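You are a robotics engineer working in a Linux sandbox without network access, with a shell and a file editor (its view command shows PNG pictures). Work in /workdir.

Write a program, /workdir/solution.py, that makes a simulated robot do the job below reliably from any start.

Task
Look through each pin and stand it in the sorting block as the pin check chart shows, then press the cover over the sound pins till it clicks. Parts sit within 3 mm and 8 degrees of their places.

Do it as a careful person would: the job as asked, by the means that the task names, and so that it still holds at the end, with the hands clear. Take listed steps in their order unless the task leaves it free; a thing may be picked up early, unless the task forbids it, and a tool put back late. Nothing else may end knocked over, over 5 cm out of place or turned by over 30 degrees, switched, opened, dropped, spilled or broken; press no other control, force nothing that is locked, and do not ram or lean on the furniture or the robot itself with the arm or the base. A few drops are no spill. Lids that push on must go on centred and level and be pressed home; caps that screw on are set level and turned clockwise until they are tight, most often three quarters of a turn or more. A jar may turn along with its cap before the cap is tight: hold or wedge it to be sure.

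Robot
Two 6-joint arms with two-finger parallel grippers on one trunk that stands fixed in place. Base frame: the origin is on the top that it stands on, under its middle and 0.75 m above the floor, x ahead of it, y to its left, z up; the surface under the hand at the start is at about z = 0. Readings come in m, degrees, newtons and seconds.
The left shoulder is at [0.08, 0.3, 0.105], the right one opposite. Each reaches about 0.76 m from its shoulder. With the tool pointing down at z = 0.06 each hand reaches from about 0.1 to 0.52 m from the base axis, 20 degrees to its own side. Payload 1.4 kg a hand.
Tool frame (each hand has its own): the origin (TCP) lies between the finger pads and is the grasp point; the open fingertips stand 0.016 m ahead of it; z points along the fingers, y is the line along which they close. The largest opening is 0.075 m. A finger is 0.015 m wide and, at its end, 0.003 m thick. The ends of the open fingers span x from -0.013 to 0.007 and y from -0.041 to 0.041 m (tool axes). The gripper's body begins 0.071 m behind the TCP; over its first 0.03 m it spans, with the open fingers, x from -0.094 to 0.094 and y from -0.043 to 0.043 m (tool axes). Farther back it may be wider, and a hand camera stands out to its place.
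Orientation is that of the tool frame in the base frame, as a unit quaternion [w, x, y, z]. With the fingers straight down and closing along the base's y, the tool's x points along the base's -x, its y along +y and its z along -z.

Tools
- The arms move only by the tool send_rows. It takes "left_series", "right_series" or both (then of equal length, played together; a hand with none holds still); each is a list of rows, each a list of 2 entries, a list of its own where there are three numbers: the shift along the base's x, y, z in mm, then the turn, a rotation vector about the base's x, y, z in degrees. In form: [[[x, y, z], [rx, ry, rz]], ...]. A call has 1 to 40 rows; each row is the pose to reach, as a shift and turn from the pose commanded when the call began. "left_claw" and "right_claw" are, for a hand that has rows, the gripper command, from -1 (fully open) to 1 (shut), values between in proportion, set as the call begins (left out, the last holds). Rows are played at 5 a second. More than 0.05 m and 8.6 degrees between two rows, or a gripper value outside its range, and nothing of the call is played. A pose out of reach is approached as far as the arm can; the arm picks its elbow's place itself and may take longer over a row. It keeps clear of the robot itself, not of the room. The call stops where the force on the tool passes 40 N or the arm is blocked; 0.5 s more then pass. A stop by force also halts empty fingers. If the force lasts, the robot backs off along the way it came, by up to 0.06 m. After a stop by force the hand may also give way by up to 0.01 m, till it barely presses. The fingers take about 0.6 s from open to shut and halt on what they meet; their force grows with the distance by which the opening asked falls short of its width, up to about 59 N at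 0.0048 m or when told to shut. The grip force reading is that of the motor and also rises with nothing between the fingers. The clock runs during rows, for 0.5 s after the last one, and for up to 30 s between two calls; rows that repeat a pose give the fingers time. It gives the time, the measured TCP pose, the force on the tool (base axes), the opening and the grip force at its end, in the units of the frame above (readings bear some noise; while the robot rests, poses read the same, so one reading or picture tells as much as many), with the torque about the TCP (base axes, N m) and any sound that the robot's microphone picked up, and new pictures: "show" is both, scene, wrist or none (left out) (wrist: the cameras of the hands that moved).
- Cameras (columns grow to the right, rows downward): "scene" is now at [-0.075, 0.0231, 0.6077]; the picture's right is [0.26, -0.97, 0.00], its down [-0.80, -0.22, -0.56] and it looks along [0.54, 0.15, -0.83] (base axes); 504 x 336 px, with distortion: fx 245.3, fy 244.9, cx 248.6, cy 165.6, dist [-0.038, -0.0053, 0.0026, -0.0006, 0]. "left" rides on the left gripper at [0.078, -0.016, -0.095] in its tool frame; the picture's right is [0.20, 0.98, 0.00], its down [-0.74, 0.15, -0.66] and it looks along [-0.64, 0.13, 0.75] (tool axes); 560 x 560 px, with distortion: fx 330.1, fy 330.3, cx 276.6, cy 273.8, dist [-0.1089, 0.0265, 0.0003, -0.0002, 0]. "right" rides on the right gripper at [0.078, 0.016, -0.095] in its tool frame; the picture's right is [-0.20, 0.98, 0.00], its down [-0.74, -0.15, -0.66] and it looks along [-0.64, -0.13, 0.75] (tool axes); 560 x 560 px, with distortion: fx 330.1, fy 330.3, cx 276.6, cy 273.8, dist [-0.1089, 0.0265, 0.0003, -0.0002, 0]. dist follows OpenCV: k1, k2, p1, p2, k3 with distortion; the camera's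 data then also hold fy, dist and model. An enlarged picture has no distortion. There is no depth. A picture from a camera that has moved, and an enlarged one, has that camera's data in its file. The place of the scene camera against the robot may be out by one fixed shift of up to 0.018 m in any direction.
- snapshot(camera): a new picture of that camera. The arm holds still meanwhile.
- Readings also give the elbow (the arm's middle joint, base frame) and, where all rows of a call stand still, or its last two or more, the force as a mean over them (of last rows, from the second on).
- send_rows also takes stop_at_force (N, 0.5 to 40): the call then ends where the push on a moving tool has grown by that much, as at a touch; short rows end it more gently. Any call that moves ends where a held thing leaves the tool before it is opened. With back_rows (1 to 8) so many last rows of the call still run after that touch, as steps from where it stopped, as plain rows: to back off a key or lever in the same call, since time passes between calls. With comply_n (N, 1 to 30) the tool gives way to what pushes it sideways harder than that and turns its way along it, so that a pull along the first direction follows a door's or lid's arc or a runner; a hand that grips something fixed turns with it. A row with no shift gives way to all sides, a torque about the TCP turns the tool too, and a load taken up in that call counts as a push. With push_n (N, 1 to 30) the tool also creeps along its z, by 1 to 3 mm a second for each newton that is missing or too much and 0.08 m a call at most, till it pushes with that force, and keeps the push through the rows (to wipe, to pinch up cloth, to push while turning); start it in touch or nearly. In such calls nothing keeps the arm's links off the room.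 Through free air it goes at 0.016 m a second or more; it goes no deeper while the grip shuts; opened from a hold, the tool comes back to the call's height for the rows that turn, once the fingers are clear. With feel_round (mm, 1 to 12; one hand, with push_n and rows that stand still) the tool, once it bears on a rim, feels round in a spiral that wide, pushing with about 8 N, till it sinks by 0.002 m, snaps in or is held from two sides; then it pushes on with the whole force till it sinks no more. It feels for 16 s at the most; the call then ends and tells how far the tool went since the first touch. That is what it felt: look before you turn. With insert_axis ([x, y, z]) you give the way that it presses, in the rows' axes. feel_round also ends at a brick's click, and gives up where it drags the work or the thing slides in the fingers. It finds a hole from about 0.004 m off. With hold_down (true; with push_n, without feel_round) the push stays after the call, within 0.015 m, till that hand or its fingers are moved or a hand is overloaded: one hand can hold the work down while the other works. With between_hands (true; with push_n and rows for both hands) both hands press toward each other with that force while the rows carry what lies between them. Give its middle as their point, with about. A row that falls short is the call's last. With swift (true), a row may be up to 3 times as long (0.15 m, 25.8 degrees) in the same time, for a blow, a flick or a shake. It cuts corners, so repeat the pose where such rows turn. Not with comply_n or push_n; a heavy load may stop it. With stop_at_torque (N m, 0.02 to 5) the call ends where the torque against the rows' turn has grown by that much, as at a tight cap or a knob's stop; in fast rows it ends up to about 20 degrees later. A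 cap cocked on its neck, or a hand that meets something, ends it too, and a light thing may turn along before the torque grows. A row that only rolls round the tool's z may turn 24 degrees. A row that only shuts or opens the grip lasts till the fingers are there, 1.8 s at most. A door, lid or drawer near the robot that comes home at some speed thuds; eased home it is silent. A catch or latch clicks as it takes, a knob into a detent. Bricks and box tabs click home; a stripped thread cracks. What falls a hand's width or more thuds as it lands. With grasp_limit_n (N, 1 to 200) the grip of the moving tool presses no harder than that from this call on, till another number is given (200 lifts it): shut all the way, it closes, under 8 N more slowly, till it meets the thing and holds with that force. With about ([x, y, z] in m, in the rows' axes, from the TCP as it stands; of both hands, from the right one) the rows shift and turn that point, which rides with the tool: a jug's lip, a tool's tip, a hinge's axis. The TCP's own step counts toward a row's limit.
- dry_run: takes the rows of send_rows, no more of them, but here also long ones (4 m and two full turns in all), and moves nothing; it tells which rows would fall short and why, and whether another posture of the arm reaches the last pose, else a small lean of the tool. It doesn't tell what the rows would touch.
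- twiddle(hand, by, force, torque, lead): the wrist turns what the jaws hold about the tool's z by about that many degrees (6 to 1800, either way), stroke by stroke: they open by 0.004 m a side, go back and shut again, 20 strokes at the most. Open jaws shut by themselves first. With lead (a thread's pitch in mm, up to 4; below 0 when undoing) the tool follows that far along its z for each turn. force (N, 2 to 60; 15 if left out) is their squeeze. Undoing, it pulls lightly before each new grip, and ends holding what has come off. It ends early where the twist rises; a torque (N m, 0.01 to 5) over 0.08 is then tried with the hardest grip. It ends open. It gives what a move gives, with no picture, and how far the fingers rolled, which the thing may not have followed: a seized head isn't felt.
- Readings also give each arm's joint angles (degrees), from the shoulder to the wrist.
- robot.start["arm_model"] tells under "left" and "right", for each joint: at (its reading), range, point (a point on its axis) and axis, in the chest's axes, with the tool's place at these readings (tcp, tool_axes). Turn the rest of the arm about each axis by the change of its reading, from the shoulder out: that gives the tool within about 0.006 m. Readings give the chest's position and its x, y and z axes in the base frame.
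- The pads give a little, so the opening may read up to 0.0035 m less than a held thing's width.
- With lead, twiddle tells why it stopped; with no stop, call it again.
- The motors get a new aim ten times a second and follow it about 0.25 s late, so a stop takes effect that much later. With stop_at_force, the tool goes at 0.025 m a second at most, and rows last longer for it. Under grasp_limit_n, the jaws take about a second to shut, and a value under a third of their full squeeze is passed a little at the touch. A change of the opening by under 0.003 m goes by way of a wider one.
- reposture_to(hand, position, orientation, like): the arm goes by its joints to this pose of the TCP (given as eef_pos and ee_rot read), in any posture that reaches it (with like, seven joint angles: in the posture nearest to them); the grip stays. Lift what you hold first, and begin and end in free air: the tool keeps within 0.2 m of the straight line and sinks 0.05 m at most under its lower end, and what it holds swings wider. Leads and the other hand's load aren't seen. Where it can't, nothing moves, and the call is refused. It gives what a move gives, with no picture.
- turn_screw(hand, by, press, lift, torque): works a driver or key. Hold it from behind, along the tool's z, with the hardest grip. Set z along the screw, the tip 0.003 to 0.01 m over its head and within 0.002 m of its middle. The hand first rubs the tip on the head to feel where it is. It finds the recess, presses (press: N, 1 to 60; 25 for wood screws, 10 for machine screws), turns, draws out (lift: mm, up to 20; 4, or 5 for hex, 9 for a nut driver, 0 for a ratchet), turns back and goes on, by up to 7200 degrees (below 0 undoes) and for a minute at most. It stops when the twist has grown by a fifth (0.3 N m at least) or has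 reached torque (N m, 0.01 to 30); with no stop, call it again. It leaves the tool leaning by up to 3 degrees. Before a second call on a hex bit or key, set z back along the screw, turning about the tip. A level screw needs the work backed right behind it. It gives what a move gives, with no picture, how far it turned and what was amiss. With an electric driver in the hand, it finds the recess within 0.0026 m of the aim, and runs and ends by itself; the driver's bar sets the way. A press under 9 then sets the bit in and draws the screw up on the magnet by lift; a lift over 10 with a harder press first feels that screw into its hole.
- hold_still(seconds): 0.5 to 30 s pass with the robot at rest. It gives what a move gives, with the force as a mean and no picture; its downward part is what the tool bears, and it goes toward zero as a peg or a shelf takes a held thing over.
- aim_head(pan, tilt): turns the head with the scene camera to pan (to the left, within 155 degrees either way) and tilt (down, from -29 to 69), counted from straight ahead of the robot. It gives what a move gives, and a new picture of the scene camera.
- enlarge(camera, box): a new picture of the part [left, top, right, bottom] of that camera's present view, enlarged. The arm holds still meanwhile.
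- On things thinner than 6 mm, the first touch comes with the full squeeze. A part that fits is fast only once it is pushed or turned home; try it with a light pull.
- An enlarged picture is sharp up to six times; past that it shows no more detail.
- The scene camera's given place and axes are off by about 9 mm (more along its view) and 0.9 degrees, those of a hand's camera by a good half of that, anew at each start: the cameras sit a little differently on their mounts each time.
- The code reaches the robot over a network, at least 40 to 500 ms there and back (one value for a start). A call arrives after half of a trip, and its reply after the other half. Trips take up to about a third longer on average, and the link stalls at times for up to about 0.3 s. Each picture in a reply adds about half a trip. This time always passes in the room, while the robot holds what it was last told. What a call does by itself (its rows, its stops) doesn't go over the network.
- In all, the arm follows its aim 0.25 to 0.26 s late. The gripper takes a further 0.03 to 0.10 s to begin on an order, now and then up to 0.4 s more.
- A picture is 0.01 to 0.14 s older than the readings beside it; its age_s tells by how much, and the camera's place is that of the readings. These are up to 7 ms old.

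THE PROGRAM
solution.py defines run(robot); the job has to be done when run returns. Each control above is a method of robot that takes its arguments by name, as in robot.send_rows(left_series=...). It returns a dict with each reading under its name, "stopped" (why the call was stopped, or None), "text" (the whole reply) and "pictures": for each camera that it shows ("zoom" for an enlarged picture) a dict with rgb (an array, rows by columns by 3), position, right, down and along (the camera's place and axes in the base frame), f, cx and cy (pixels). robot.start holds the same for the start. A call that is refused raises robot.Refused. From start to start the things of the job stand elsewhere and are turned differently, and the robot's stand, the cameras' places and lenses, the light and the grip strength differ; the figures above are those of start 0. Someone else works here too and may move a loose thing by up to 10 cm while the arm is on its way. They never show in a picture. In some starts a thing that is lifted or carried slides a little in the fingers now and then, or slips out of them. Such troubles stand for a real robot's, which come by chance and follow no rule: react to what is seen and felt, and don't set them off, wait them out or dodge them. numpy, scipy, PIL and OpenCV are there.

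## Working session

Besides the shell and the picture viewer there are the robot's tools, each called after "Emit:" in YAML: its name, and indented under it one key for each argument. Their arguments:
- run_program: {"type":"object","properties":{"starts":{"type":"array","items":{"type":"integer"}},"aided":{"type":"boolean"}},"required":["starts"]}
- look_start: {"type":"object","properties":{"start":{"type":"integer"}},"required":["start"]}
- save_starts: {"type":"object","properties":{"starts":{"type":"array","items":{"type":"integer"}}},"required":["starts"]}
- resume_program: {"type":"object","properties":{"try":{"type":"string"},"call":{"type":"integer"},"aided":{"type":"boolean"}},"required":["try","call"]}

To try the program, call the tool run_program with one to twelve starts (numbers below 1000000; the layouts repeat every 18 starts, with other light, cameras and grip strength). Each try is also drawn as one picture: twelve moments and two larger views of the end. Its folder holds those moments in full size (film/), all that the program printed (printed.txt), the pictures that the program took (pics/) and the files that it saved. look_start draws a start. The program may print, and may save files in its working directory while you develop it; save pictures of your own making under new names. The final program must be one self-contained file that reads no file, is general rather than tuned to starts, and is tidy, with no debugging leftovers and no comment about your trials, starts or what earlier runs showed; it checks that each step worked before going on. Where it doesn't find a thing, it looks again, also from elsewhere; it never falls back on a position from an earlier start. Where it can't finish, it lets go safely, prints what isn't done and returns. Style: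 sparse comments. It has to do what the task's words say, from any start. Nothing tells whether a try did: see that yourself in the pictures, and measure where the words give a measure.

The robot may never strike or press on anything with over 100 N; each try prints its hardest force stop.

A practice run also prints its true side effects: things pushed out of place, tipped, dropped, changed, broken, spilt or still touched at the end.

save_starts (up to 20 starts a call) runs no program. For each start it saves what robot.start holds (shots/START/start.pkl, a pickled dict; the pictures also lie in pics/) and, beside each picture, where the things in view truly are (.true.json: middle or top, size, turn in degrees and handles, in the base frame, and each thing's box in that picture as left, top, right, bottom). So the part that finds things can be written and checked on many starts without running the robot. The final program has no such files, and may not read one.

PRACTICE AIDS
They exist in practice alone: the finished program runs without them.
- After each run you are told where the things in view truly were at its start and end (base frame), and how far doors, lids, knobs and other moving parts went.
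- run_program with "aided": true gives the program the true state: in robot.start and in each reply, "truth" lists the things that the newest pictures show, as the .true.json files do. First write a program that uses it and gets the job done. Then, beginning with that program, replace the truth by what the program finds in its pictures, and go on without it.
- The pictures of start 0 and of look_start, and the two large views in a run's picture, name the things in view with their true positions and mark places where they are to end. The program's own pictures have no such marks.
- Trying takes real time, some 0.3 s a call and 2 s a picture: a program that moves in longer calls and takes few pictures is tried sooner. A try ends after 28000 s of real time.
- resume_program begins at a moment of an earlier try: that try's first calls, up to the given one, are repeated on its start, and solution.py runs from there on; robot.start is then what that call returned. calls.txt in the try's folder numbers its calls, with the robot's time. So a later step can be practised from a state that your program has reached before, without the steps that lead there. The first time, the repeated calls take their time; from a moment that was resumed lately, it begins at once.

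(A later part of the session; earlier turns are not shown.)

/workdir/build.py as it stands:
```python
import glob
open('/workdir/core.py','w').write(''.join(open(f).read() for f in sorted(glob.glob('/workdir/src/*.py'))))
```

```bash
cd /workdir && cat src/60_job* 
```

```text
# ---------------------------------------------------------------- the bench

class Bench:
    """What is known about the table, and moving about over it."""

    def __init__(self, robot):
        self.link = Link(robot)
        self.arms = [Arm(self.link, "left"), Arm(self.link, "right")]
        self.block = self.head = self.cover = self.bare = self.spots = None
        self.lying, self.bars, self.ghosts, self.filled, self.cast = [], [], [], {}, 0.0

    @property
    def mast(self):
        return shift(*np.mean([place(arm.base) for arm in self.arms], 0) - (0.06, 0, 0.105))

    def obstacles(self, without=None):
        things = [post(self.mast, 0.05, 0.12)]
        for arm in self.arms:
            things += [slab(arm.base, 0.072, 0.2, 0.004), post(arm.base, 0.038, 0.12),
                       (arm.base, np.zeros(3), 0.058)]
        if self.block is None:
            return things
        things += [box(self.block, part[:2], part[2:], height)
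                   for part, height in ((WHITE, TOP), (RED, TOP), (PLATE, 0.008))]
        things += [box(self.block, *bound) for bound in BOUNDS]
        things += [post(self.hole(index), RADIUS + 0.0005, TOP - DEPTH + pin.length + 0.002)
                   for index, pin in self.filled.items()]
        things += [slab(pin.pose, pin.length, 2 * RADIUS, 2 * RADIUS, 0.004)
                   for pin in self.lying if pin is not without]
        return things + self.clutter(without)

    def clutter(self, without=None):
        if self.cover is None or self.cover is without:
            return self.bars
        raised = place(self.cover)[2]
        return self.bars + [slab(self.cover, x, y, z + raised) for x, y, z in (COVER, KNOB)]

    def hole(self, index):
        return self.block @ shift(*HOLES[index][1:], TOP)

    def on_plate(self, points):
        x, y, _ = carry(inv(self.block), points).T
        return np.any((PLATE[0] < x) & (x < PLATE[1]) & (PLATE[2] < y) & (y < PLATE[3]))

    def travel(self, arm, goal, opening=None, **options):
        width = max(arm.width, opening or 0)
        path = route(arm, goal, self.obstacles(), width, arm.load)
        if path is None:
            raise Snag(f"no free way for the {arm.name} arm")
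        view = arm.follow(path, opening=opening, **options)
        if norm(place(arm.reading()) - place(arm.aim)) > 0.025:
            arm.give_up("fell short", goal)
        return view

    def park(self, but=None):
        for arm in (arm for arm in self.arms if arm is not but):
            clear = arm.above(arm.tool(), 0.035)
            if headroom(arm, arm.q, arm.width, arm.load)[0] < 0.015 and np.isfinite(clear).all():
                if own_gap(arm, clear[None], arm.width)[0] > 0.002:
                    arm.steer(clear)
            if abs(arm.q_aim - PARKED).max() > 2 * DEG:
                self.travel(arm, PARKED)
            if arm.lost:
                arm.settle(PARKED)

    def aim_head(self, pan, tilt):
        reply = self.link.call("aim_head", pan=float(pan), tilt=float(tilt))
        self.head = Camera(reply["pictures"]["scene"])

    def zoom(self, points):
        """An enlarged head picture that holds these points."""
        uv, size = self.head.pixels(points), np.array(self.head.rgb.shape[1::-1])
        low, high = np.clip(uv.min(0), 0, size), np.clip(uv.max(0), 0, size)
        half = np.round(size / 2 * max(((high - low) / size).max(), 1 / 6))
        middle = np.clip(np.round((low + high) / 2), half, size - half)
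        frame = [int(v) for v in np.r_[middle - half, middle + half]]
        reply = self.link.call("enlarge", camera="scene", box=frame)
        return Camera(reply["pictures"]["zoom"], self.head.pose, self.cast)

    def sight_head(self, block):
        """The head camera's pose as measured on the block, or None."""
        camera = self.zoom(carry(block, corners((-0.09, 0.09), (-0.28, 0.13), [TOP])))
        share, camera.pose, _ = locate(camera, block, 3 * DEG)
        if share < 0.6:
            return None
        self.cast = colour_cast(camera, block)
        return camera.pose

    def standing(self):
        size = (-RADIUS, RADIUS)
        return [carry(self.hole(index), corners(size, size, (0, pin.length - DEPTH)))
                for index, pin in self.filled.items()]

    def find_block(self):
        for pan, tilt in ((0, 58), (-25, 58), (25, 58), (0, 45), (0, 68)):
            self.aim_head(pan, tilt)
            block = spot_block(self.head)
            if block is None:
                continue
            self.aim_head(np.arctan2(carry(block, MIDDLE)[1], 0.65) / DEG, 58)
            pose = self.sight_head(block)
            if pose is not None:
                moved = self.head.pose @ inv(pose) @ block
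                self.block = flat(*place(moved)[:2], 0, heading(moved))
                self.head.pose = self.block @ inv(block) @ pose
                return
        raise Snag("the sorting block was not found")

    def viewpoints(self, arm, point, distances, asides):
        """Free postures in which the hand's camera sees the point: steepness, distance, offset."""
        azimuth, tilt, distance, aside = grid(steps(-180, 165, 15) * DEG, steps(-25, 65, 15) * DEG,
                                              distances, asides)
        tools = lean_tool(azimuth, tilt)
        ahead = unit(vec(-0.33, 0.06 * arm.side + aside, 0.95)) * distance[:, None]
        tools[:, :3, 3] = point - carry(tools, (place(arm.lens) + ahead)[:, None])[:, 0]
        q, steep = arm.solve(tools), unit(place(tools @ arm.lens) - point)[:, 2]
        keep = (slack(q) > 7 * DEG) & (steep > 0.42) & ((aside == 0) | (distance > 0.25))
        if keep.any():
            keep[keep] = ((headroom(arm, q[keep], 0.075) > point[2] + 0.08)
                          & (clearance(arm, q[keep], self.obstacles(), 0.075) > 0.04))
        return q[keep], steep[keep], distance[keep], aside[keep]

    def calibrate(self, arm):
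        """Show the block to the hand's camera from the places that tell most about the arm."""
        q, steep, distance, aside = self.viewpoints(arm, carry(self.block, MIDDLE),
                                                    (0.2, 0.26, 0.33, 0.42), (-0.3, 0, 0.3))
        if not len(q):
            raise Snag(f"the {arm.name} arm cannot get at the block")
        far = distance[:, None] / 0.25
        noise = np.c_[np.tile(0.0006 + 0.0007 * far**2, 3), np.tile(0.2 * DEG * far, 3)]
        effect = np.stack([untwist(inv(arm.eye(q)) @ arm.eye(q, arm.trim + 0.01 * d)) * 100 / noise
                           for d in np.diag(TRIM)], -1)
        gain, known = effect.swapaxes(1, 2) @ effect, np.eye(len(TRIM))
        fresh, order = np.ones(len(q), bool), steep - 2 * distance - abs(aside)
        for _ in range(12):
            pick = np.argmax(np.where(fresh, order, -np.inf))
            fresh[pick] = False
            try:
                camera = self.travel(arm, q[pick], look=True)
            except Snag as snag:
                print(snag)
                self.park()
                continue
            span = (12 if not arm.sightings else 6 if len(arm.sightings) < 4 else 3) * DEG
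            share, camera.pose, spread = locate(camera, self.block, span)
            if share > 0.7:
                arm.calibrate(camera.pose, spread)
                arm.cast += colour_cast(camera, self.block) / len(arm.sightings)
                known = known + gain[pick]
                order = np.linalg.slogdet(known + gain)[1] - 0.5 * norm(q - q[pick], axis=1)
            if len(arm.sightings) >= 8:
                return
        if len(arm.sightings) < 5:
            raise Snag(f"the {arm.name} hand's camera does not find the block")

    def table_view(self, xs, ys):
        return self.block_masked(self.zoom(carry(self.block, corners(xs, ys, [0.0]))))

    def tiles(self):
        return [self.table_view((-0.2, 0.24), ys) for ys in ((-0.09, 0.40), (-0.54, -0.05))]

    def area(self, cell):
        x, y, _ = place(self.block)
        return steps(x - 0.22, x + 0.235, cell), steps(y - 0.66, y + 0.54, cell)

    def find_clutter(self, cameras):
        """The cover, by its green handle, and any long brown bar."""
        xs, ys = self.area(0.0015)
        self.bars = [slab(*bar, 0.033) for camera in cameras for bar in find_bars(camera, xs, ys)]
        knobs = [knob for camera in cameras for knob in find_knobs(camera, xs, ys)]
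        if not knobs:
            whole = self.table_view((-0.3, 0.3), (-0.7, 0.6))
            knobs = find_knobs(whole, steps(xs[0] - 0.1, xs[-1] + 0.05, 0.0015), ys)
        for pose, length, _ in sorted(knobs, key=lambda knob: -knob[1] * knob[2])[:3]:
            if 0.02 < length < 0.06:
                moved = self.cover is None or norm(place(pose) - place(self.cover)) > 0.008
                if moved or length < 0.043:
                    self.sight_cover(pose)
                return

    def sight_cover(self, guess):
        pose = refine_knob(self.zoom(carry(guess, AROUND_COVER)), place(guess))
        self.cover = self.cover if pose is None else pose

    def mask(self, camera):
        """Hide the known things, so that only the mat and the loose pins are left."""
        things = [carry(pose, corners((-x, x), (-y, y), (0, z)))
                  for pose, (x, y, z), _ in self.clutter()]
        for arm in self.arms:
            shoulder = arm.frames(arm.q)[0]
            things += [carry(arm.base, corners((-0.036, 0.036), (-0.1, 0.1), [-0.1])),
                       carry(arm.base, corners((-0.036, 0.036), (-0.036, 0.036), (-0.1, 0))),
                       carry(shoulder, corners((-0.035, 0.035), (-0.045, 0.045), (-0.03, 0.25)))]
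        things.append(carry(self.mast, corners((-0.06, 0.06), (-0.06, 0.06), (0, 0.01))))
        camera.hide(things + self.standing(), 3)

    def pins_in(self, camera, xs, ys):
        """The pins in a picture, each with a grade: 2 seen whole, 1 in part, 0 only guessed."""
        pins = []
        for pose in find_pins(camera, xs, ys):
            if not -0.225 < carry(inv(self.block), place(pose))[0] < 0.215:
                continue
            if self.on_plate(place(pose)):
                continue
            pin = measure_pin(camera, pose)
            if not (pin or Pin(pose)).near([other for _, other in pins], 0.011):
                pins.append((1 + pin.whole, pin) if pin else (0, Pin(pose)))
        return pins

    def block_masked(self, camera):
        camera.hide([carry(self.block, corners(part[:2], part[2:], (0, height)))
                     for part, height in ((PLATE, 0.008), (WHITE, TOP), (RED, TOP))], 2)
        return camera

    def survey(self):
        """Bring the picture of the table up to date with the head camera."""
        self.check_holes()
        cameras = self.tiles()
        self.find_clutter(cameras)
        found, (xs, ys) = [], self.area(0.003)
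        mat = np.zeros((len(xs), len(ys)), bool)
        for camera in cameras:
            self.mask(camera)
            found += self.pins_in(camera, *self.area(0.0015))
            rgb, seen = camera.colours(plane(xs, ys, 0))
            mat |= seen & (tint(rgb) < min(0.6 * np.median(tint(rgb)[seen]), -0.2))
        room = cv2.distanceTransform(np.pad(mat, 1).astype(np.uint8), cv2.DIST_L2, 3)[1:-1, 1:-1]
        self.spots = plane(xs, ys, room * 0.003)[::6, ::6].reshape(-1, 3)
        before, self.lying = self.lying, [pin for pin in self.lying if pin.sure]
        for grade, pin in sorted(found, key=lambda item: -item[0]):
            if not pin.near(self.lying, 0.025) and not pin.near(self.ghosts, 0.015):
                pin.failures = max(getattr(pin.near(before), "failures", 0), 0.5 * (grade < 2))
                self.lying.append(pin)

    def glance(self, camera, middle, reach):
        """Take in the pins that a hand's camera shows around this point; returns those seen."""
        self.mask(self.block_masked(camera))
        xs, ys = (steps(-reach, reach, 0.0015) + value for value in middle[:2])
        seen = []
        for grade, pin in self.pins_in(camera, xs, ys):
            known, off = pin.near(self.lying, 0.025), norm(place(pin.pose)[:2] - middle[:2])
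            if known is None and grade > 0 and not pin.near(self.ghosts, 0.015):
                self.lying.append(pin)
                pin.failures = 0.5
            elif known is None or off > (-1, 0.03, 0.15)[grade]:
                continue
            known = known or pin
            known.pose, known.length, known.rusty = pin.pose, pin.length, pin.rusty
            known.whole, known.sure = pin.whole, True
            seen.append(known)
        return seen

    def scan(self, distance):
        """Search the table with the hand cameras, first where the head sees least."""
        self.ghosts = []
        xs, ys = self.area(0.003)
        points = corners(np.linspace(xs[0] + 0.06, xs[-1] - 0.06, 3),
                         steps(ys[0] + 0.08, ys[-1] - 0.08, 0.15), [0])
        hidden = [min(norm(point - place(arm.base)) for arm in self.arms) for point in points]
        before = list(self.lying)
        for point in points[np.argsort(hidden)]:
            arm = self.arms[int(point[1] < 0)]
            q, steep, _, _ = self.viewpoints(arm, point, [distance], [0])
            if len(q):
                self.park(but=arm)
                best = np.argmax(steep - 0.1 * norm(q - arm.q, axis=1))
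                self.glance(self.travel(arm, q[best], look=True), point, 0.25)
            fresh = [pin for pin in self.lying if pin.whole and pin not in before]
            if fresh and len(self.lying) >= len(HOLES) - len(self.filled):
                return

    def check_holes(self):
        """Forget pins that do not stand where they were put."""
        camera = self.zoom(carry(self.block, corners((-0.07, 0.07), (-0.25, 0.1), (0, 0.06))))
        self.bare = self.bare or camera
        for index, pin in list(self.filled.items()):
            heights = steps(0.012, pin.length - DEPTH, 0.002)
            points = carry(self.hole(index), corners([0], steps(-0.004, 0.004, 0.002), heights))
            change = np.log((camera.colours(points)[0] + 20) / (self.bare.colours(points)[0] + 20))
            if abs(change).max(1).mean() < 0.12:
                print(f"hole {index} is still empty")
                del self.filled[index]
```

```bash
cd /workdir && cat src/70_pins* 
```

```text
# ---------------------------------------------------------------- the pins

FAIR, HOVER = 0.25, 0.036
AJAR, OPEN, WIDE = 0.023, 0.03, 0.04
Pickup = namedtuple("Pickup", "score arm pin by_end tool grip opening")


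def grasp(tilt, along):
    """The tool in a lying pin's frame, its lowest fingertip corner on the table that far along."""
    corner = shift(0.006 * np.sign(tilt), 0, 0.016)
    return shift(along, 0, -RADIUS - 0.0007) @ lean_tool(0, tilt) @ inv(corner)


def end_grasp(pin):
    """By one end and from behind, so that the pin can be stood up and looked through."""
    return grasp(-31 * DEG, pin.length / 2 - 0.008)


def ease(arm, q, obstacles, width):
    """How comfortable postures are: 1 is ample, under FAIR is not to be used."""
    merit = slack(q) / (10 * DEG)
    able = merit > FAIR
    if able.any():
        merit[able] = np.minimum(merit[able], clearance(arm, q[able], obstacles, width) / 0.008)
    return np.minimum(merit, 1 + 0.05 * merit)


class Sorter(Bench):
    """Takes up the pins, looks through them and stands them in the block."""

    def __init__(self, robot):
        super().__init__(robot)
        self.carried = None

    def table_ease(self, arm, tools, opening, without=None):
        obstacles = self.obstacles(without)
        merit = ease(arm, arm.solve(tools), obstacles, opening)
        for height in (0.02, 0.045):
            able = merit > FAIR
            if able.any():
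                over = ease(arm, arm.above(tools[able], height), obstacles, opening)
                merit[able] = np.where(over > FAIR, merit[able], 0)
        return merit

    def pickups(self, arm, pin, by_end, leans=(0,)):
        """Ways to take the pin, best first. Askew jaws turn the pin into line as they shut."""
        if by_end:
            choices = [-32, -29], [0], [pin.length / 2 - 0.008]
        else:
            choices = [-34, -26, -15, -1, 15, 30, 45], [0, -18, 18, -35, 35], [0, -0.01, 0.01]
        end, lean, tilt, skew, along = grid([0, 180], leans, *choices)
        opening = OPEN if by_end or any(leans) else WIDE
        rise = abs(lean) * DEG * opening / 2
        tools = (pin.pose @ turn(Z, end * DEG) @ flat(along, 0, rise, skew * DEG)
                 @ turn(X, lean * DEG) @ grasp(tilt * DEG, 0))
        merit, grips = self.table_ease(arm, tools, opening), grasp(tilt * DEG, along)
        score = merit - 0.012 * abs(skew) - 0.05 * abs(lean)
        score -= 0.003 * tilt if by_end else 0.002 * abs(tilt) + 10 * abs(along)
        ways = [Pickup(score[k], arm, pin, by_end, tools[k], grips[k], opening)
                for k in np.argsort(-score) if merit[k] > FAIR]
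        return ways if ways or by_end or any(leans) else self.pickups(arm, pin, False, (-10, 10))

    def berth(self, arm, pin, grip):
        """A free hole for the pin: its index, the pin's pose at the rim and the depth to go in."""
        free = [k for k, hole in enumerate(HOLES) if hole[0] == pin.kind and k not in self.filled]
        obstacles, best = self.obstacles(without=pin), (-np.inf, None)
        upright = turn(Z, steps(0, 350, 10) * DEG) @ turn(Y, -90 * DEG) @ shift(pin.length / 2)

        def ease_at(height):
            return ease(arm, arm.solve(shift(z=height) @ stands @ grip), obstacles, AJAR)

        for index in free:
            stands = self.hole(index) @ upright
            stands = stands[ease_at(HOVER) > FAIR]
            for depth in (0.015, 0.011, 0.007) if len(stands) else ():
                merit = ease_at(-depth - 0.002)
                _, x, y = HOLES[index]
                score = merit.max() + 60 * depth + 40 * x + 2 * y * arm.side
                if merit.max() > FAIR and score > best[0]:
                    best = score, (index, stands[merit.argmax()], depth)
        return best[1]

    def takers(self, pin):
        return [arm for arm in self.arms if self.berth(arm, pin, end_grasp(pin))]

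    def staging(self, arm, pin, grip, takers):
        """Where to lay the pin so that one of the takers gets it by an end: merit and pose."""
        spots = self.spots[self.spots[:, 2] > 0.04][::2]
        poses = flat(spots[:, :1], spots[:, 1:2], RADIUS, steps(0, 340, 20) * DEG).reshape(-1, 4, 4)
        retakes = [[(taker, poses @ turn(Z, end) @ end_grasp(pin))]
                   for taker in takers for end in (0, np.pi)]
        best = 0.0, None
        for retake in retakes or [[]]:
            grasps = [(arm, poses @ grip)] + retake
            rough = np.min([slack(who.solve(tools)) for who, tools in grasps], 0)
            some = np.argsort(-rough)[:160:2]
            merit = np.min([self.table_ease(who, tools[some], OPEN, pin)
                            for who, tools in grasps], 0)
            if len(some) and merit.max() > max(best[0], FAIR):
                best = merit.max(), poses[some[merit.argmax()]]
        return best

    def choose(self):
        """The next pickup: by an end if it can be, else to lay the pin somewhere better."""
        if all(k in self.filled for k, hole in enumerate(HOLES) if hole[0] == "sound"):
            for pin in self.lying:
                pin.blocked = True
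        takers = {kind: self.takers(pin) for kind, pin in {p.kind: p for p in self.lying}.items()}
        for limit, by_end in itertools.product((0.4, 1.4, 2.4, 4.4), (True, False)):
            options = [self.pickups(arm, pin, by_end) for pin in self.lying for arm in self.arms
                       if pin.failures + 2 * (not takers[pin.kind]) < limit
                       and (not by_end or (arm in takers[pin.kind] and pin.whole >= pin.sure))]
            for ways in sorted(filter(None, options), key=lambda ways: -ways[0].score):
                for way in ways[:4]:
                    wanted = takers[way.pin.kind]
                    if by_end or self.staging(way.arm, way.pin, way.grip, wanted)[0] > 0.5:
                        return way
        return None

    def touch_down(self, arm, tool):
        """Lower the fingertips till they rest lightly on the table."""
        for depth in (0.0035, 0.007, 0.011):
            arm.steer(arm.solve(shift(z=-depth) @ tool), 0.17)
            height = place(arm.tool())[2] - place(tool)[2]
            if height > 0.007:
                raise Snag("something is under the fingers")
            if height + depth > 0.003:
                break
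        arm.push(1.5)

    def pick(self, plan):
        arm, pin = plan.arm, plan.pin
        camera = self.travel(arm, arm.above(plan.tool), opening=plan.opening, look=True)
        if pin not in self.glance(camera, place(pin.pose), 0.1):
            self.lying.remove(pin)
            self.ghosts.append(pin)
            raise Snag("the pin is not where it was seen")
        way = next((way for way in self.pickups(arm, pin, plan.by_end)
                    if norm(spin(inv(plan.tool) @ way.tool)) < 22 * DEG), None)
        if way is None or (plan.by_end and not pin.whole):
            raise Snag("the pin cannot be taken as it lies")
        arm.steer(arm.above(way.tool, 0.025))
        self.touch_down(arm, way.tool)
        resting = arm.q
        arm.grip(0)
        if not self.holds(arm):
            arm.grip(way.opening)
            raise Snag("the fingers missed the pin")
        tool = way.grip @ inv(way.tool) @ arm.tool()
        tilt = np.arctan2(tool[0, 2], -tool[2, 2])
        grip = grasp(tilt, carry(tool, (0.006 * np.sign(tilt), 0, 0.016))[0])
        if abs(way.tool[2, 1]) < 3 * DEG:
            arm.touches.append(resting)
            arm.refit()
        self.lying.remove(pin)
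        self.carried = arm, pin
        arm.take(inv(grip), pin.balls, 0.35)
        arm.steer(arm.above(way.tool))

    @staticmethod
    def holds(arm):
        return 0.008 < arm.width < 0.014

    def check_grip(self, arm):
        if not self.holds(arm):
            raise Snag("the pin has left the fingers")

    def let_go(self, arm, opening):
        arm.grip(opening)
        arm.take()
        self.carried = None

    def lay_down(self, arm, pin):
        grip = inv(arm.held)
        pose = self.staging(arm, pin, grip, self.takers(pin))[1]
        pose = self.staging(arm, pin, grip, [])[1] if pose is None else pose
        if pose is None:
            raise Snag("no room to lay the pin down")
        self.travel(arm, arm.above(pose @ grip, 0.035))
        self.check_grip(arm)
        self.touch_down(arm, pose @ grip)
        self.let_go(arm, OPEN)
        pin.pose, pin.sure, pin.whole = pose, True, True
        self.lying.append(pin)
        arm.steer(arm.above(pose @ grip), 0.6)

    def lookouts(self, arm):
        """Poses in which the held pin points at the head, with plain mat behind it; best first."""
        head, spots = place(self.head.pose), self.spots[self.spots[:, 2] > 0.018][::3]
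        which, height, roll = grid(range(len(spots)), (0.1, 0.13, 0.17), steps(0, 340, 20) * DEG)
        behind = spots[which] * (1, 1, 0)
        sight = unit(head - behind)
        poses = (shift(*(behind + sight * (height / sight[:, 2])[:, None]).T)
                 @ turn(Z, np.arctan2(sight[:, 1], sight[:, 0]))
                 @ turn(Y, -np.arcsin(sight[:, 2])) @ turn(X, roll))
        q = arm.solve(poses @ inv(arm.held))
        cost = norm(q - arm.q, axis=1) * 0.5 + 5 * norm(place(poses) - head, axis=1) + 8 * height
        some = np.flatnonzero(slack(q) > 14 * DEG)
        some = some[np.argsort(cost[some])[:400]]
        if not len(some):
            return []
        joints = np.stack([place(frame) for frame in arm.frames(q[some])[:4]], 1)
        links = np.linspace(joints[:, :-1], joints[:, 1:], 8, axis=1).reshape(len(some), -1, 3)
        aside = norm(np.cross(links - head, sight[some, None]), axis=-1).min(1)
        good = ((aside > 0.075) & (headroom(arm, q[some], 0.012, arm.load) > 0.035)
                & (clearance(arm, q[some], self.obstacles(), 0.012, arm.load) > 0.03))
        return poses[some[good]]

    def look_through(self, arm, pin):
        poses = self.lookouts(arm)
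        if not len(poses):
            raise Snag("no place to look through the pin")
        self.travel(arm, arm.solve(poses[0] @ inv(arm.held)))
        for pitch, yaw in ((0, 0), (4, 0), (-4, 0), (0, 4), (0, -4), (8, 0), (-8, 0)):
            self.check_grip(arm)
            pose = poses[0] @ turn(Y, pitch * DEG) @ turn(Z, yaw * DEG)
            arm.steer(arm.solve(pose @ inv(arm.held)))
            end = arm.tool() @ arm.held @ shift(pin.length / 2)
            blocked = read_bore(self.zoom(place(end)[None]), end)
            if blocked is not None:
                pin.blocked = blocked
                return
        raise Snag("the bore could not be seen")

    def sight_block(self, arm, camera):
        """What the hand's camera makes of the arm's error here, as a move in the room."""
        size = (-RADIUS - 0.001, RADIUS + 0.001)
        held = carry(arm.tool() @ arm.held, corners((-0.026, 0.026), size, size))
        camera.hide(self.standing() + [held], 3)
        share, pose, spread = fit_pose(camera, self.block, camera.pose, doubt(0.003, 0.7),
                                       self.filled, (8, 6, 4, 2))
        if share < 0.55:
            return np.eye(4)
        arm.calibrate(pose, spread)
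        return pose @ inv(arm.eye(arm.q))

    def stand(self, arm, pin, pose, depth):
        camera = self.travel(arm, arm.solve(shift(z=HOVER) @ pose @ inv(arm.held)), look=True)
        self.check_grip(arm)
        pose, held = inv(self.sight_block(arm, camera)) @ pose, arm.held

        def tool(height, aside):
            return shift(z=height) @ pose @ shift(0, *aside) @ inv(held)

        def tip():
            """Where the pin's lower end is from the hole's mouth: up first, then sideways."""
            half = np.array([pin.length / 2, 0, 0])
            return carry(inv(pose) @ arm.tool() @ held, -half) + half

        for aside in 0.0015 * np.array([(0, 0), (0, 0), (0, 1), (0, -1), (1, 0), (-1, 0),
                                        (0, 2.5), (0, -2.5), (2, 0), (-2, 0)]):
            for _ in range(3):
                arm.steer(arm.solve(tool(0.004, aside)))
                if norm(tip()[1:] - aside) < 0.0009:
                    break
            self.check_grip(arm)
            arm.steer(arm.solve(tool(-0.006, aside)), 0.15)
            for force in (2.0, 3.0):
                if tip()[0] > -0.004:
                    arm.push(force, 0.5)
            if tip()[0] > -0.0035:
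                continue
            arm.steer(arm.solve(tool(-depth, aside)), 0.15)
            if tip()[0] < -0.6 * depth:
                self.let_go(arm, AJAR)
                arm.steer(arm.solve(tool(HOVER, aside)))
                return
        arm.steer(arm.solve(tool(HOVER, (0, 0))))
        raise Snag("the pin did not go into its hole")

    def move_pin(self, plan):
        arm, pin = plan.arm, plan.pin
        pin.failures += 1
        self.pick(plan)
        if plan.by_end:
            self.look_through(arm, pin)
        berth = plan.by_end and self.berth(arm, pin, inv(arm.held))
        if not berth:
            self.lay_down(arm, pin)
            pin.failures -= 0.7
            return
        index, pose, depth = berth
        try:
            self.stand(arm, pin, pose, depth)
        finally:
            if not self.holds(arm):
                self.filled[index] = pin  # the next survey checks this

    def rest(self):
        """Put down what is still held and bring the arms out of the way."""
        if self.carried and self.carried[0].lost:
            self.park()
        if self.carried and self.holds(self.carried[0]):
            self.lay_down(*self.carried)
        elif self.carried:
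            self.let_go(self.carried[0], OPEN)
        self.park()

    def sort(self):
        searches, stuck = [0.24, 0.3, 0.2, 0.24], 0
        for _ in range(90):
            stuck += 1
            if stuck > 6:
                break
            try:
                self.rest()
                stuck = 0
                self.survey()
                if len(self.filled) == len(HOLES):
                    return
                plan = self.choose()
                if plan:
                    self.move_pin(plan)
                elif searches:
                    self.scan(searches.pop(0))
                else:
                    break
            except TROUBLE as snag:
                print(snag)
        raise Snag("some pins could not be found or handled")
```

```bash
cd /workdir && cat src/80_cover*; cat dev.py; cat tmp/rep.py 
```

```text
# ---------------------------------------------------------------- the cover

SEAT, LIFT = 0.006, 0.07
COVER_BALLS = np.c_[corners(steps(-0.074, 0.074, 0.0148), steps(-0.026, 0.026, 0.013), [0.01]),
                    np.full(55, 0.01)]
COVER_RIM = corners(steps(-0.5, 0.5, 0.1), (-0.5, 0.5), [0]) * COVER
Haul = namedtuple("Haul", "score arm grip span opening goal")


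class Job(Sorter):
    """Sorts the pins, then presses the cover over the white block."""

    def measure_cover(self, guess):
        """The level cover's pose near this guess as the head sees it, or None."""
        camera = self.zoom(carry(guess, AROUND_COVER))
        for arm in self.arms:
            camera.hide([carry(arm.tool(), piece) for piece in arm.hand()], 3)
        offsets = 0.004 * np.array([(0, 0), (1, 1), (1, -1), (-1, 1), (-1, -1)])
        share, pose = max((fit_cover(camera, guess @ shift(*offset)) for offset in offsets),
                          key=lambda fit: fit[0] - 10 * norm(place(fit[1]) - place(guess)))
        return pose if share > 0.4 else None

    def trace_cover(self, point):
        """The cover however it rests near this point, from three views of its handle; or None."""
        arm = self.arms[int(point[1] < 0)]
        self.park()
        q, steep, _, _ = self.viewpoints(arm, vec(*point[:2], KNOB[2]), (0.22, 0.28), [0])
        if not len(q):
            return None
        xs, ys = (steps(-0.15, 0.15, 0.003) + middle for middle in point[:2])
        space = vec(xs[:, None, None], ys[:, None], steps(0.042, 0.141, 0.003))
        cameras = [self.zoom(space.reshape(-1, 3))]
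        for _ in range(2):
            taken = unit(np.array([place(camera.pose) for camera in cameras]) - point)
            alike = (unit(place(arm.eye(q)) - point) @ taken.T).max(1)
            cameras.append(self.travel(arm, q[np.argmin(alike + (steep < 0.55))], look=True))
        return carve_cover(cameras, space)

    def plan_haul(self, spots):
        """The best arm and grasp, across the handle or along it, for going to one of the spots."""
        yaw, tilt, end, spot = grid([0, 180, 90, -90], steps(-23, 49, 4), [90, -90],
                                    range(len(spots)))
        grips = (turn(Z, yaw * DEG) @ shift(z=COVER[2] + 0.0037 + RADIUS)
                 @ grasp(tilt * DEG, 0.003 * np.sign(tilt)))
        goals, along = spots[spot] @ turn(Z, end * DEG), yaw % 180 > 0
        way = [self.cover @ grips, goals @ grips]
        way += [shift(z=LIFT + 0.006) @ blend(*way, share) for share in steps(0, 1, 0.25)]
        obstacles, hauls = self.obstacles(without=self.cover), []
        for arm in self.arms:
            merit = np.min([ease(arm, arm.solve(tools), obstacles, 0.072) for tools in way], 0)
            score = merit - 0.4 * along - 0.004 * abs(tilt)
            hauls += [Haul(score[k], arm, grips[k], KNOB[0] if along[k] else KNOB[1],
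                           0.072 if along[k] else 0.045, goals[k])
                      for k in np.flatnonzero(merit > FAIR)]
        if not hauls:
            raise Snag("the cover is out of reach")
        return max(hauls, key=lambda haul: haul.score)

    def take_cover(self, haul, level):
        arm = haul.arm
        self.travel(arm, arm.above(self.cover @ haul.grip, 0.04), opening=haul.opening)
        cover = self.measure_cover(self.cover) if level else self.cover
        if cover is None:
            raise Snag("the cover is not where it was seen")
        for _ in range(2):
            arm.steer(arm.solve(cover @ haul.grip), 0.25)
        arm.grip(0)
        if abs(arm.width - haul.span) > 0.005:
            raise Snag("the fingers missed the cover's handle")
        arm.take(inv(arm.tool()) @ cover, COVER_BALLS, 1.3)

    def move_cover(self, arm, pose, pace=0.3):
        arm.steer(arm.solve(pose @ inv(arm.held)), pace)
        if arm.width < 0.008:
            raise Snag("the cover has left the fingers")
        return arm.tool() @ arm.held

    def carry_cover(self, arm, pose):
        """Straight up, then across till it is over this pose."""
        now = arm.tool() @ arm.held
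        self.move_cover(arm, flat(*place(now)[:2], LIFT, heading(now)))
        over = flat(*place(pose)[:2], LIFT, heading(pose))
        arm.follow(arm.line(over @ inv(arm.held)) + arm.strain(arm.q, (0, 0, arm.weight)), 0.6)
        self.move_cover(arm, over)

    def set_cover_down(self, arm, pose):
        self.carry_cover(arm, pose)
        self.move_cover(arm, pose @ shift(z=-0.003))

    def regauge_cover(self, arm):
        seen = self.measure_cover(arm.tool() @ arm.held)
        if seen is None:
            raise Snag("the cover has shifted in the fingers")
        arm.held = inv(arm.tool()) @ seen
        return seen

    def lower_cover(self, arm, goal):
        """Line the cover up over the block and let it down till it slips over."""
        self.regauge_cover(arm)
        for x, y in 0.0015 * np.array([(0, 0), (0, 0), (0, 1), (0, -1), (1, 0), (-1, 0), (0, 0)]):
            aim = goal @ shift(x, y)
            for _ in range(5):
                self.move_cover(arm, aim @ shift(z=TOP + 0.005))
                error = untwist(inv(aim) @ self.regauge_cover(arm))
                if norm(error[:2]) < 0.001 and abs(error[5]) < 0.5 * DEG:
                    break
            for depth in (0.006, 0.014):
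                reached = self.move_cover(arm, aim @ shift(z=TOP - depth), 0.15)
                if TOP - place(reached)[2] < depth / 2 - 0.001:
                    break
            else:
                self.move_cover(arm, aim @ shift(z=SEAT))
                return
        raise Snag("the cover does not slip over the block")

    def press_cover(self, arm):
        for force in (6, 12, 18, 24, 30):
            if self.link.clicked:
                return
            arm.push(force)
        if not self.link.clicked:
            raise Snag("the cover did not click")

    def leave_cover(self, arm, opening):
        if arm.held is not None:
            now = arm.tool() @ arm.held
            self.cover = flat(*place(now)[:2], np.clip(place(now)[2], 0, TOP), heading(now))
        arm.follow([arm.q])
        arm.grip(opening)
        arm.take()
        arm.steer(arm.above(arm.tool()))

    def fetch_cover(self):
        """Search for a cover that fell or is hidden, and stand it on the table by the block."""
        points = [] if self.cover is None else [place(self.cover)]
        points += list(carry(self.block, vec([0.1, -0.12, 0, 0], [-0.07, -0.07, 0.2, -0.35], 0)))
        found = next((pose for pose in map(self.trace_cover, points) if pose is not None), None)
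        if found is None:
            raise Snag("the cover was not found")
        self.cover = found
        self.park()
        haul = self.plan_haul(self.block @ shift(*grid((0.125, -0.125), (-0.1, -0.03))))
        try:
            self.take_cover(haul, level=False)
            self.set_cover_down(haul.arm, haul.goal)
        finally:
            self.leave_cover(haul.arm, haul.opening)

    def cover_stands(self):
        """Whether the head finds the cover upright on the mat."""
        last, self.cover = self.cover, None
        self.find_clutter(self.tiles())
        seen = None if self.cover is None else self.measure_cover(self.cover)
        self.cover = next((pose for pose in (seen, self.cover, last) if pose is not None), None)
        return seen is not None and not self.on_plate(carry(seen, COVER_RIM))

    def place_cover(self):
        origin, haul = self.cover, self.plan_haul(self.block[None])
        arm = haul.arm
        try:
            self.take_cover(haul, level=True)
            self.carry_cover(arm, haul.goal)
            self.lower_cover(arm, haul.goal)
            self.press_cover(arm)
        except TROUBLE:
            if arm.held is not None and arm.width > 0.008 and not self.link.clicked:
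                self.set_cover_down(arm, origin)
            raise
        finally:
            self.leave_cover(arm, haul.opening)

    def close(self):
        self.lying, self.link.clicked, patience = [], False, 9
        while patience > 0 and not self.link.clicked:
            patience -= 1
            try:
                self.park()
                if self.cover_stands():
                    self.place_cover()
                else:
                    patience -= 1
                    self.fetch_cover()
            except TROUBLE as snag:
                print(snag)
        if not self.link.clicked:
            raise Snag("the cover could not be pressed on")
        self.park()
        seat = self.block @ flat(0, 0, SEAT, 90 * DEG)
        seen = self.measure_cover(seat)
        if seen is None or norm(place(seen) - place(seat)) > 0.005:
            raise Snag("the cover clicked, but is not seen in its place")

    def work(self):
        self.park()
        self.find_block()
        self.survey()
        for arm in self.arms:
            self.calibrate(arm)
            self.park()
        self.sort()
        self.close()

    def stop_safely(self):
        """Set down whatever is still held and bring the arms clear."""
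        for step in (self.rest, self.rest, self.park):
            try:
                step()
            except TROUBLE as snag:
                print(snag)


def run(robot):
    job = Job(robot)
    try:
        job.work()
        print("Done: the pins are sorted and the cover has clicked.")
    except TROUBLE as snag:
        job.stop_safely()
        print(f"Not done: {snag}. {len(HOLES) - len(job.filled)} pins are left to sort, "
              "and the cover is not known to be on.")
# development only: logging proxy, offline replay
import pickle, time, glob, cv2, numpy as np, os, traceback
def pack(r):
    r=dict(r); P={}
    for k,p in r.get('pictures',{}).items():
        p=dict(p); p['rgb']=cv2.imencode('.png',p['rgb'],[cv2.IMWRITE_PNG_COMPRESSION,1])[1]; P[k]=p
    r['pictures']=P; return r
def unpack(r):
    r=dict(r); r['pictures']={k:dict(p,rgb=cv2.imdecode(p['rgb'],1)) for k,p in r.get('pictures',{}).items()}; return r
def snap(j):
    if j is None: return None
    return dict(block=j.block,head=None if j.head is None else j.head.pose,cover=j.cover,filled={k:(p.kind,p.length) for k,p in j.filled.items()},lying=[(p.pose,p.kind,p.sure,p.failures) for p in j.lying],carried=j.carried and (j.carried[0].name,j.carried[1].kind,j.carried[1].length),arms=[(a.trim,a.held,a.aim) for a in j.arms])
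EXTRA={(('pick','grip'),('pick','steer')),(('stand','travel'),('stand','steer'))}
def save(j,name):
    r=j.link.robot; j.link.robot=None; pickle.dump((r.n,j),open(name,'wb')); j.link.robot=r
class Proxy:
    job=None; extra=False; prev_=None
    def __init__(s,robot):
        s.robot=robot; s.start=robot.start; s.Refused=robot.Refused; s.f=open('log.pk','wb'); s.n=0; s.truth={}; s.t=time.time(); s.c=time.process_time()
        pickle.dump(pack(robot.start),s.f)
    def __getattr__(s,name):
        def f(**k):
            who=[x.name for x in traceback.extract_stack()[:-1] if x.filename.endswith('core.py') and x.name not in('call','play','follow','run','<lambda>','<listcomp>','work','sort','move_pin')]
            key=tuple(who[-2:]); prev,s.prev=getattr(s,'prev_',None),None; s.prev_=key
            if s.extra and name=='send_rows' and 'show' not in k and (prev,key) in EXTRA: k=dict(k,show='wrist')
            try: r=getattr(s.robot,name)(**k)
            except s.Refused as e:
                pickle.dump((name,k,who,str(e)),s.f); s.f.flush(); raise
            s.n+=1; s.last=r; pickle.dump((name,k,who,dict(pack(r),snap=snap(s.job))),s.f); s.f.flush()
            return {a:b for a,b in r.items() if a!='truth'}
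        return f
def find(run): return sorted(glob.glob('/workdir/runs/'+run+'*'))[0] if '/' not in run else run
def read(run):
    f=open(find(run)+'/log.pk','rb'); st=pickle.load(f); L=[]
    while True:
        try: L.append(pickle.load(f))
        except Exception: return st,L
class End(BaseException): pass
class Replay:
    class Refused(Exception): pass
    def __init__(s,run):
        st,s.L=read(run); s.start=unpack(st); s.n=0; s.last=s.start
    def __getattr__(s,name):
        def f(**k):
            if s.n>=len(s.L): raise End('log ended')
            nm,a,who,r=s.L[s.n]
            if nm!=name: raise End(f'diverged at {s.n}: {name} vs {nm} {who}')
            s.n+=1
            if isinstance(r,str): raise s.Refused(r)
            s.last=unpack(r); return s.last
        return f
import os; os.environ['OMP_NUM_THREADS']='1'
import sys; sys.path.insert(0,'/workdir')
import dev,core,numpy as np,time
class R(dev.Replay):
    worst=0
    def __getattr__(s,name):
        g=dev.Replay.__getattr__(s,name)
        def f(**k):
            if s.n<len(s.L):
                a=s.L[s.n][1]
                for key in k:
                    if key=='show': continue
                    try: d=float(abs(np.array(k[key],float)-np.array(a[key],float)).max())
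                    except Exception: d=0 if k[key]==a.get(key) else 999
                    if d>max(s.worst,.05): s.worst=d; print('diff',s.n+1,s.L[s.n][2],key,d)
            return g(**k)
        return f
r=R(sys.argv[1]); t=time.time()
try: core.run(r)
except dev.End as e: print(e)
print(r.n,len(r.L),round(time.time()-t))
```

```bash
cd /workdir && python3 build.py && cp -r src tmp/src_026 && timeout 560 python3 tmp/rep.py 026_start216 2>&1 | tail -20
```

```text
diff 38 ['pick', 'steer'] right_series 0.06260510084668969
diff 39 ['pick', 'touch_down', 'steer'] right_series 0.11712578468681123
diff 43 ['look_through', 'travel'] right_series 999
right arm: fell short
right arm: fell short
diverged at 63: send_rows vs enlarge ['look_through', 'zoom']
63 499 37
```

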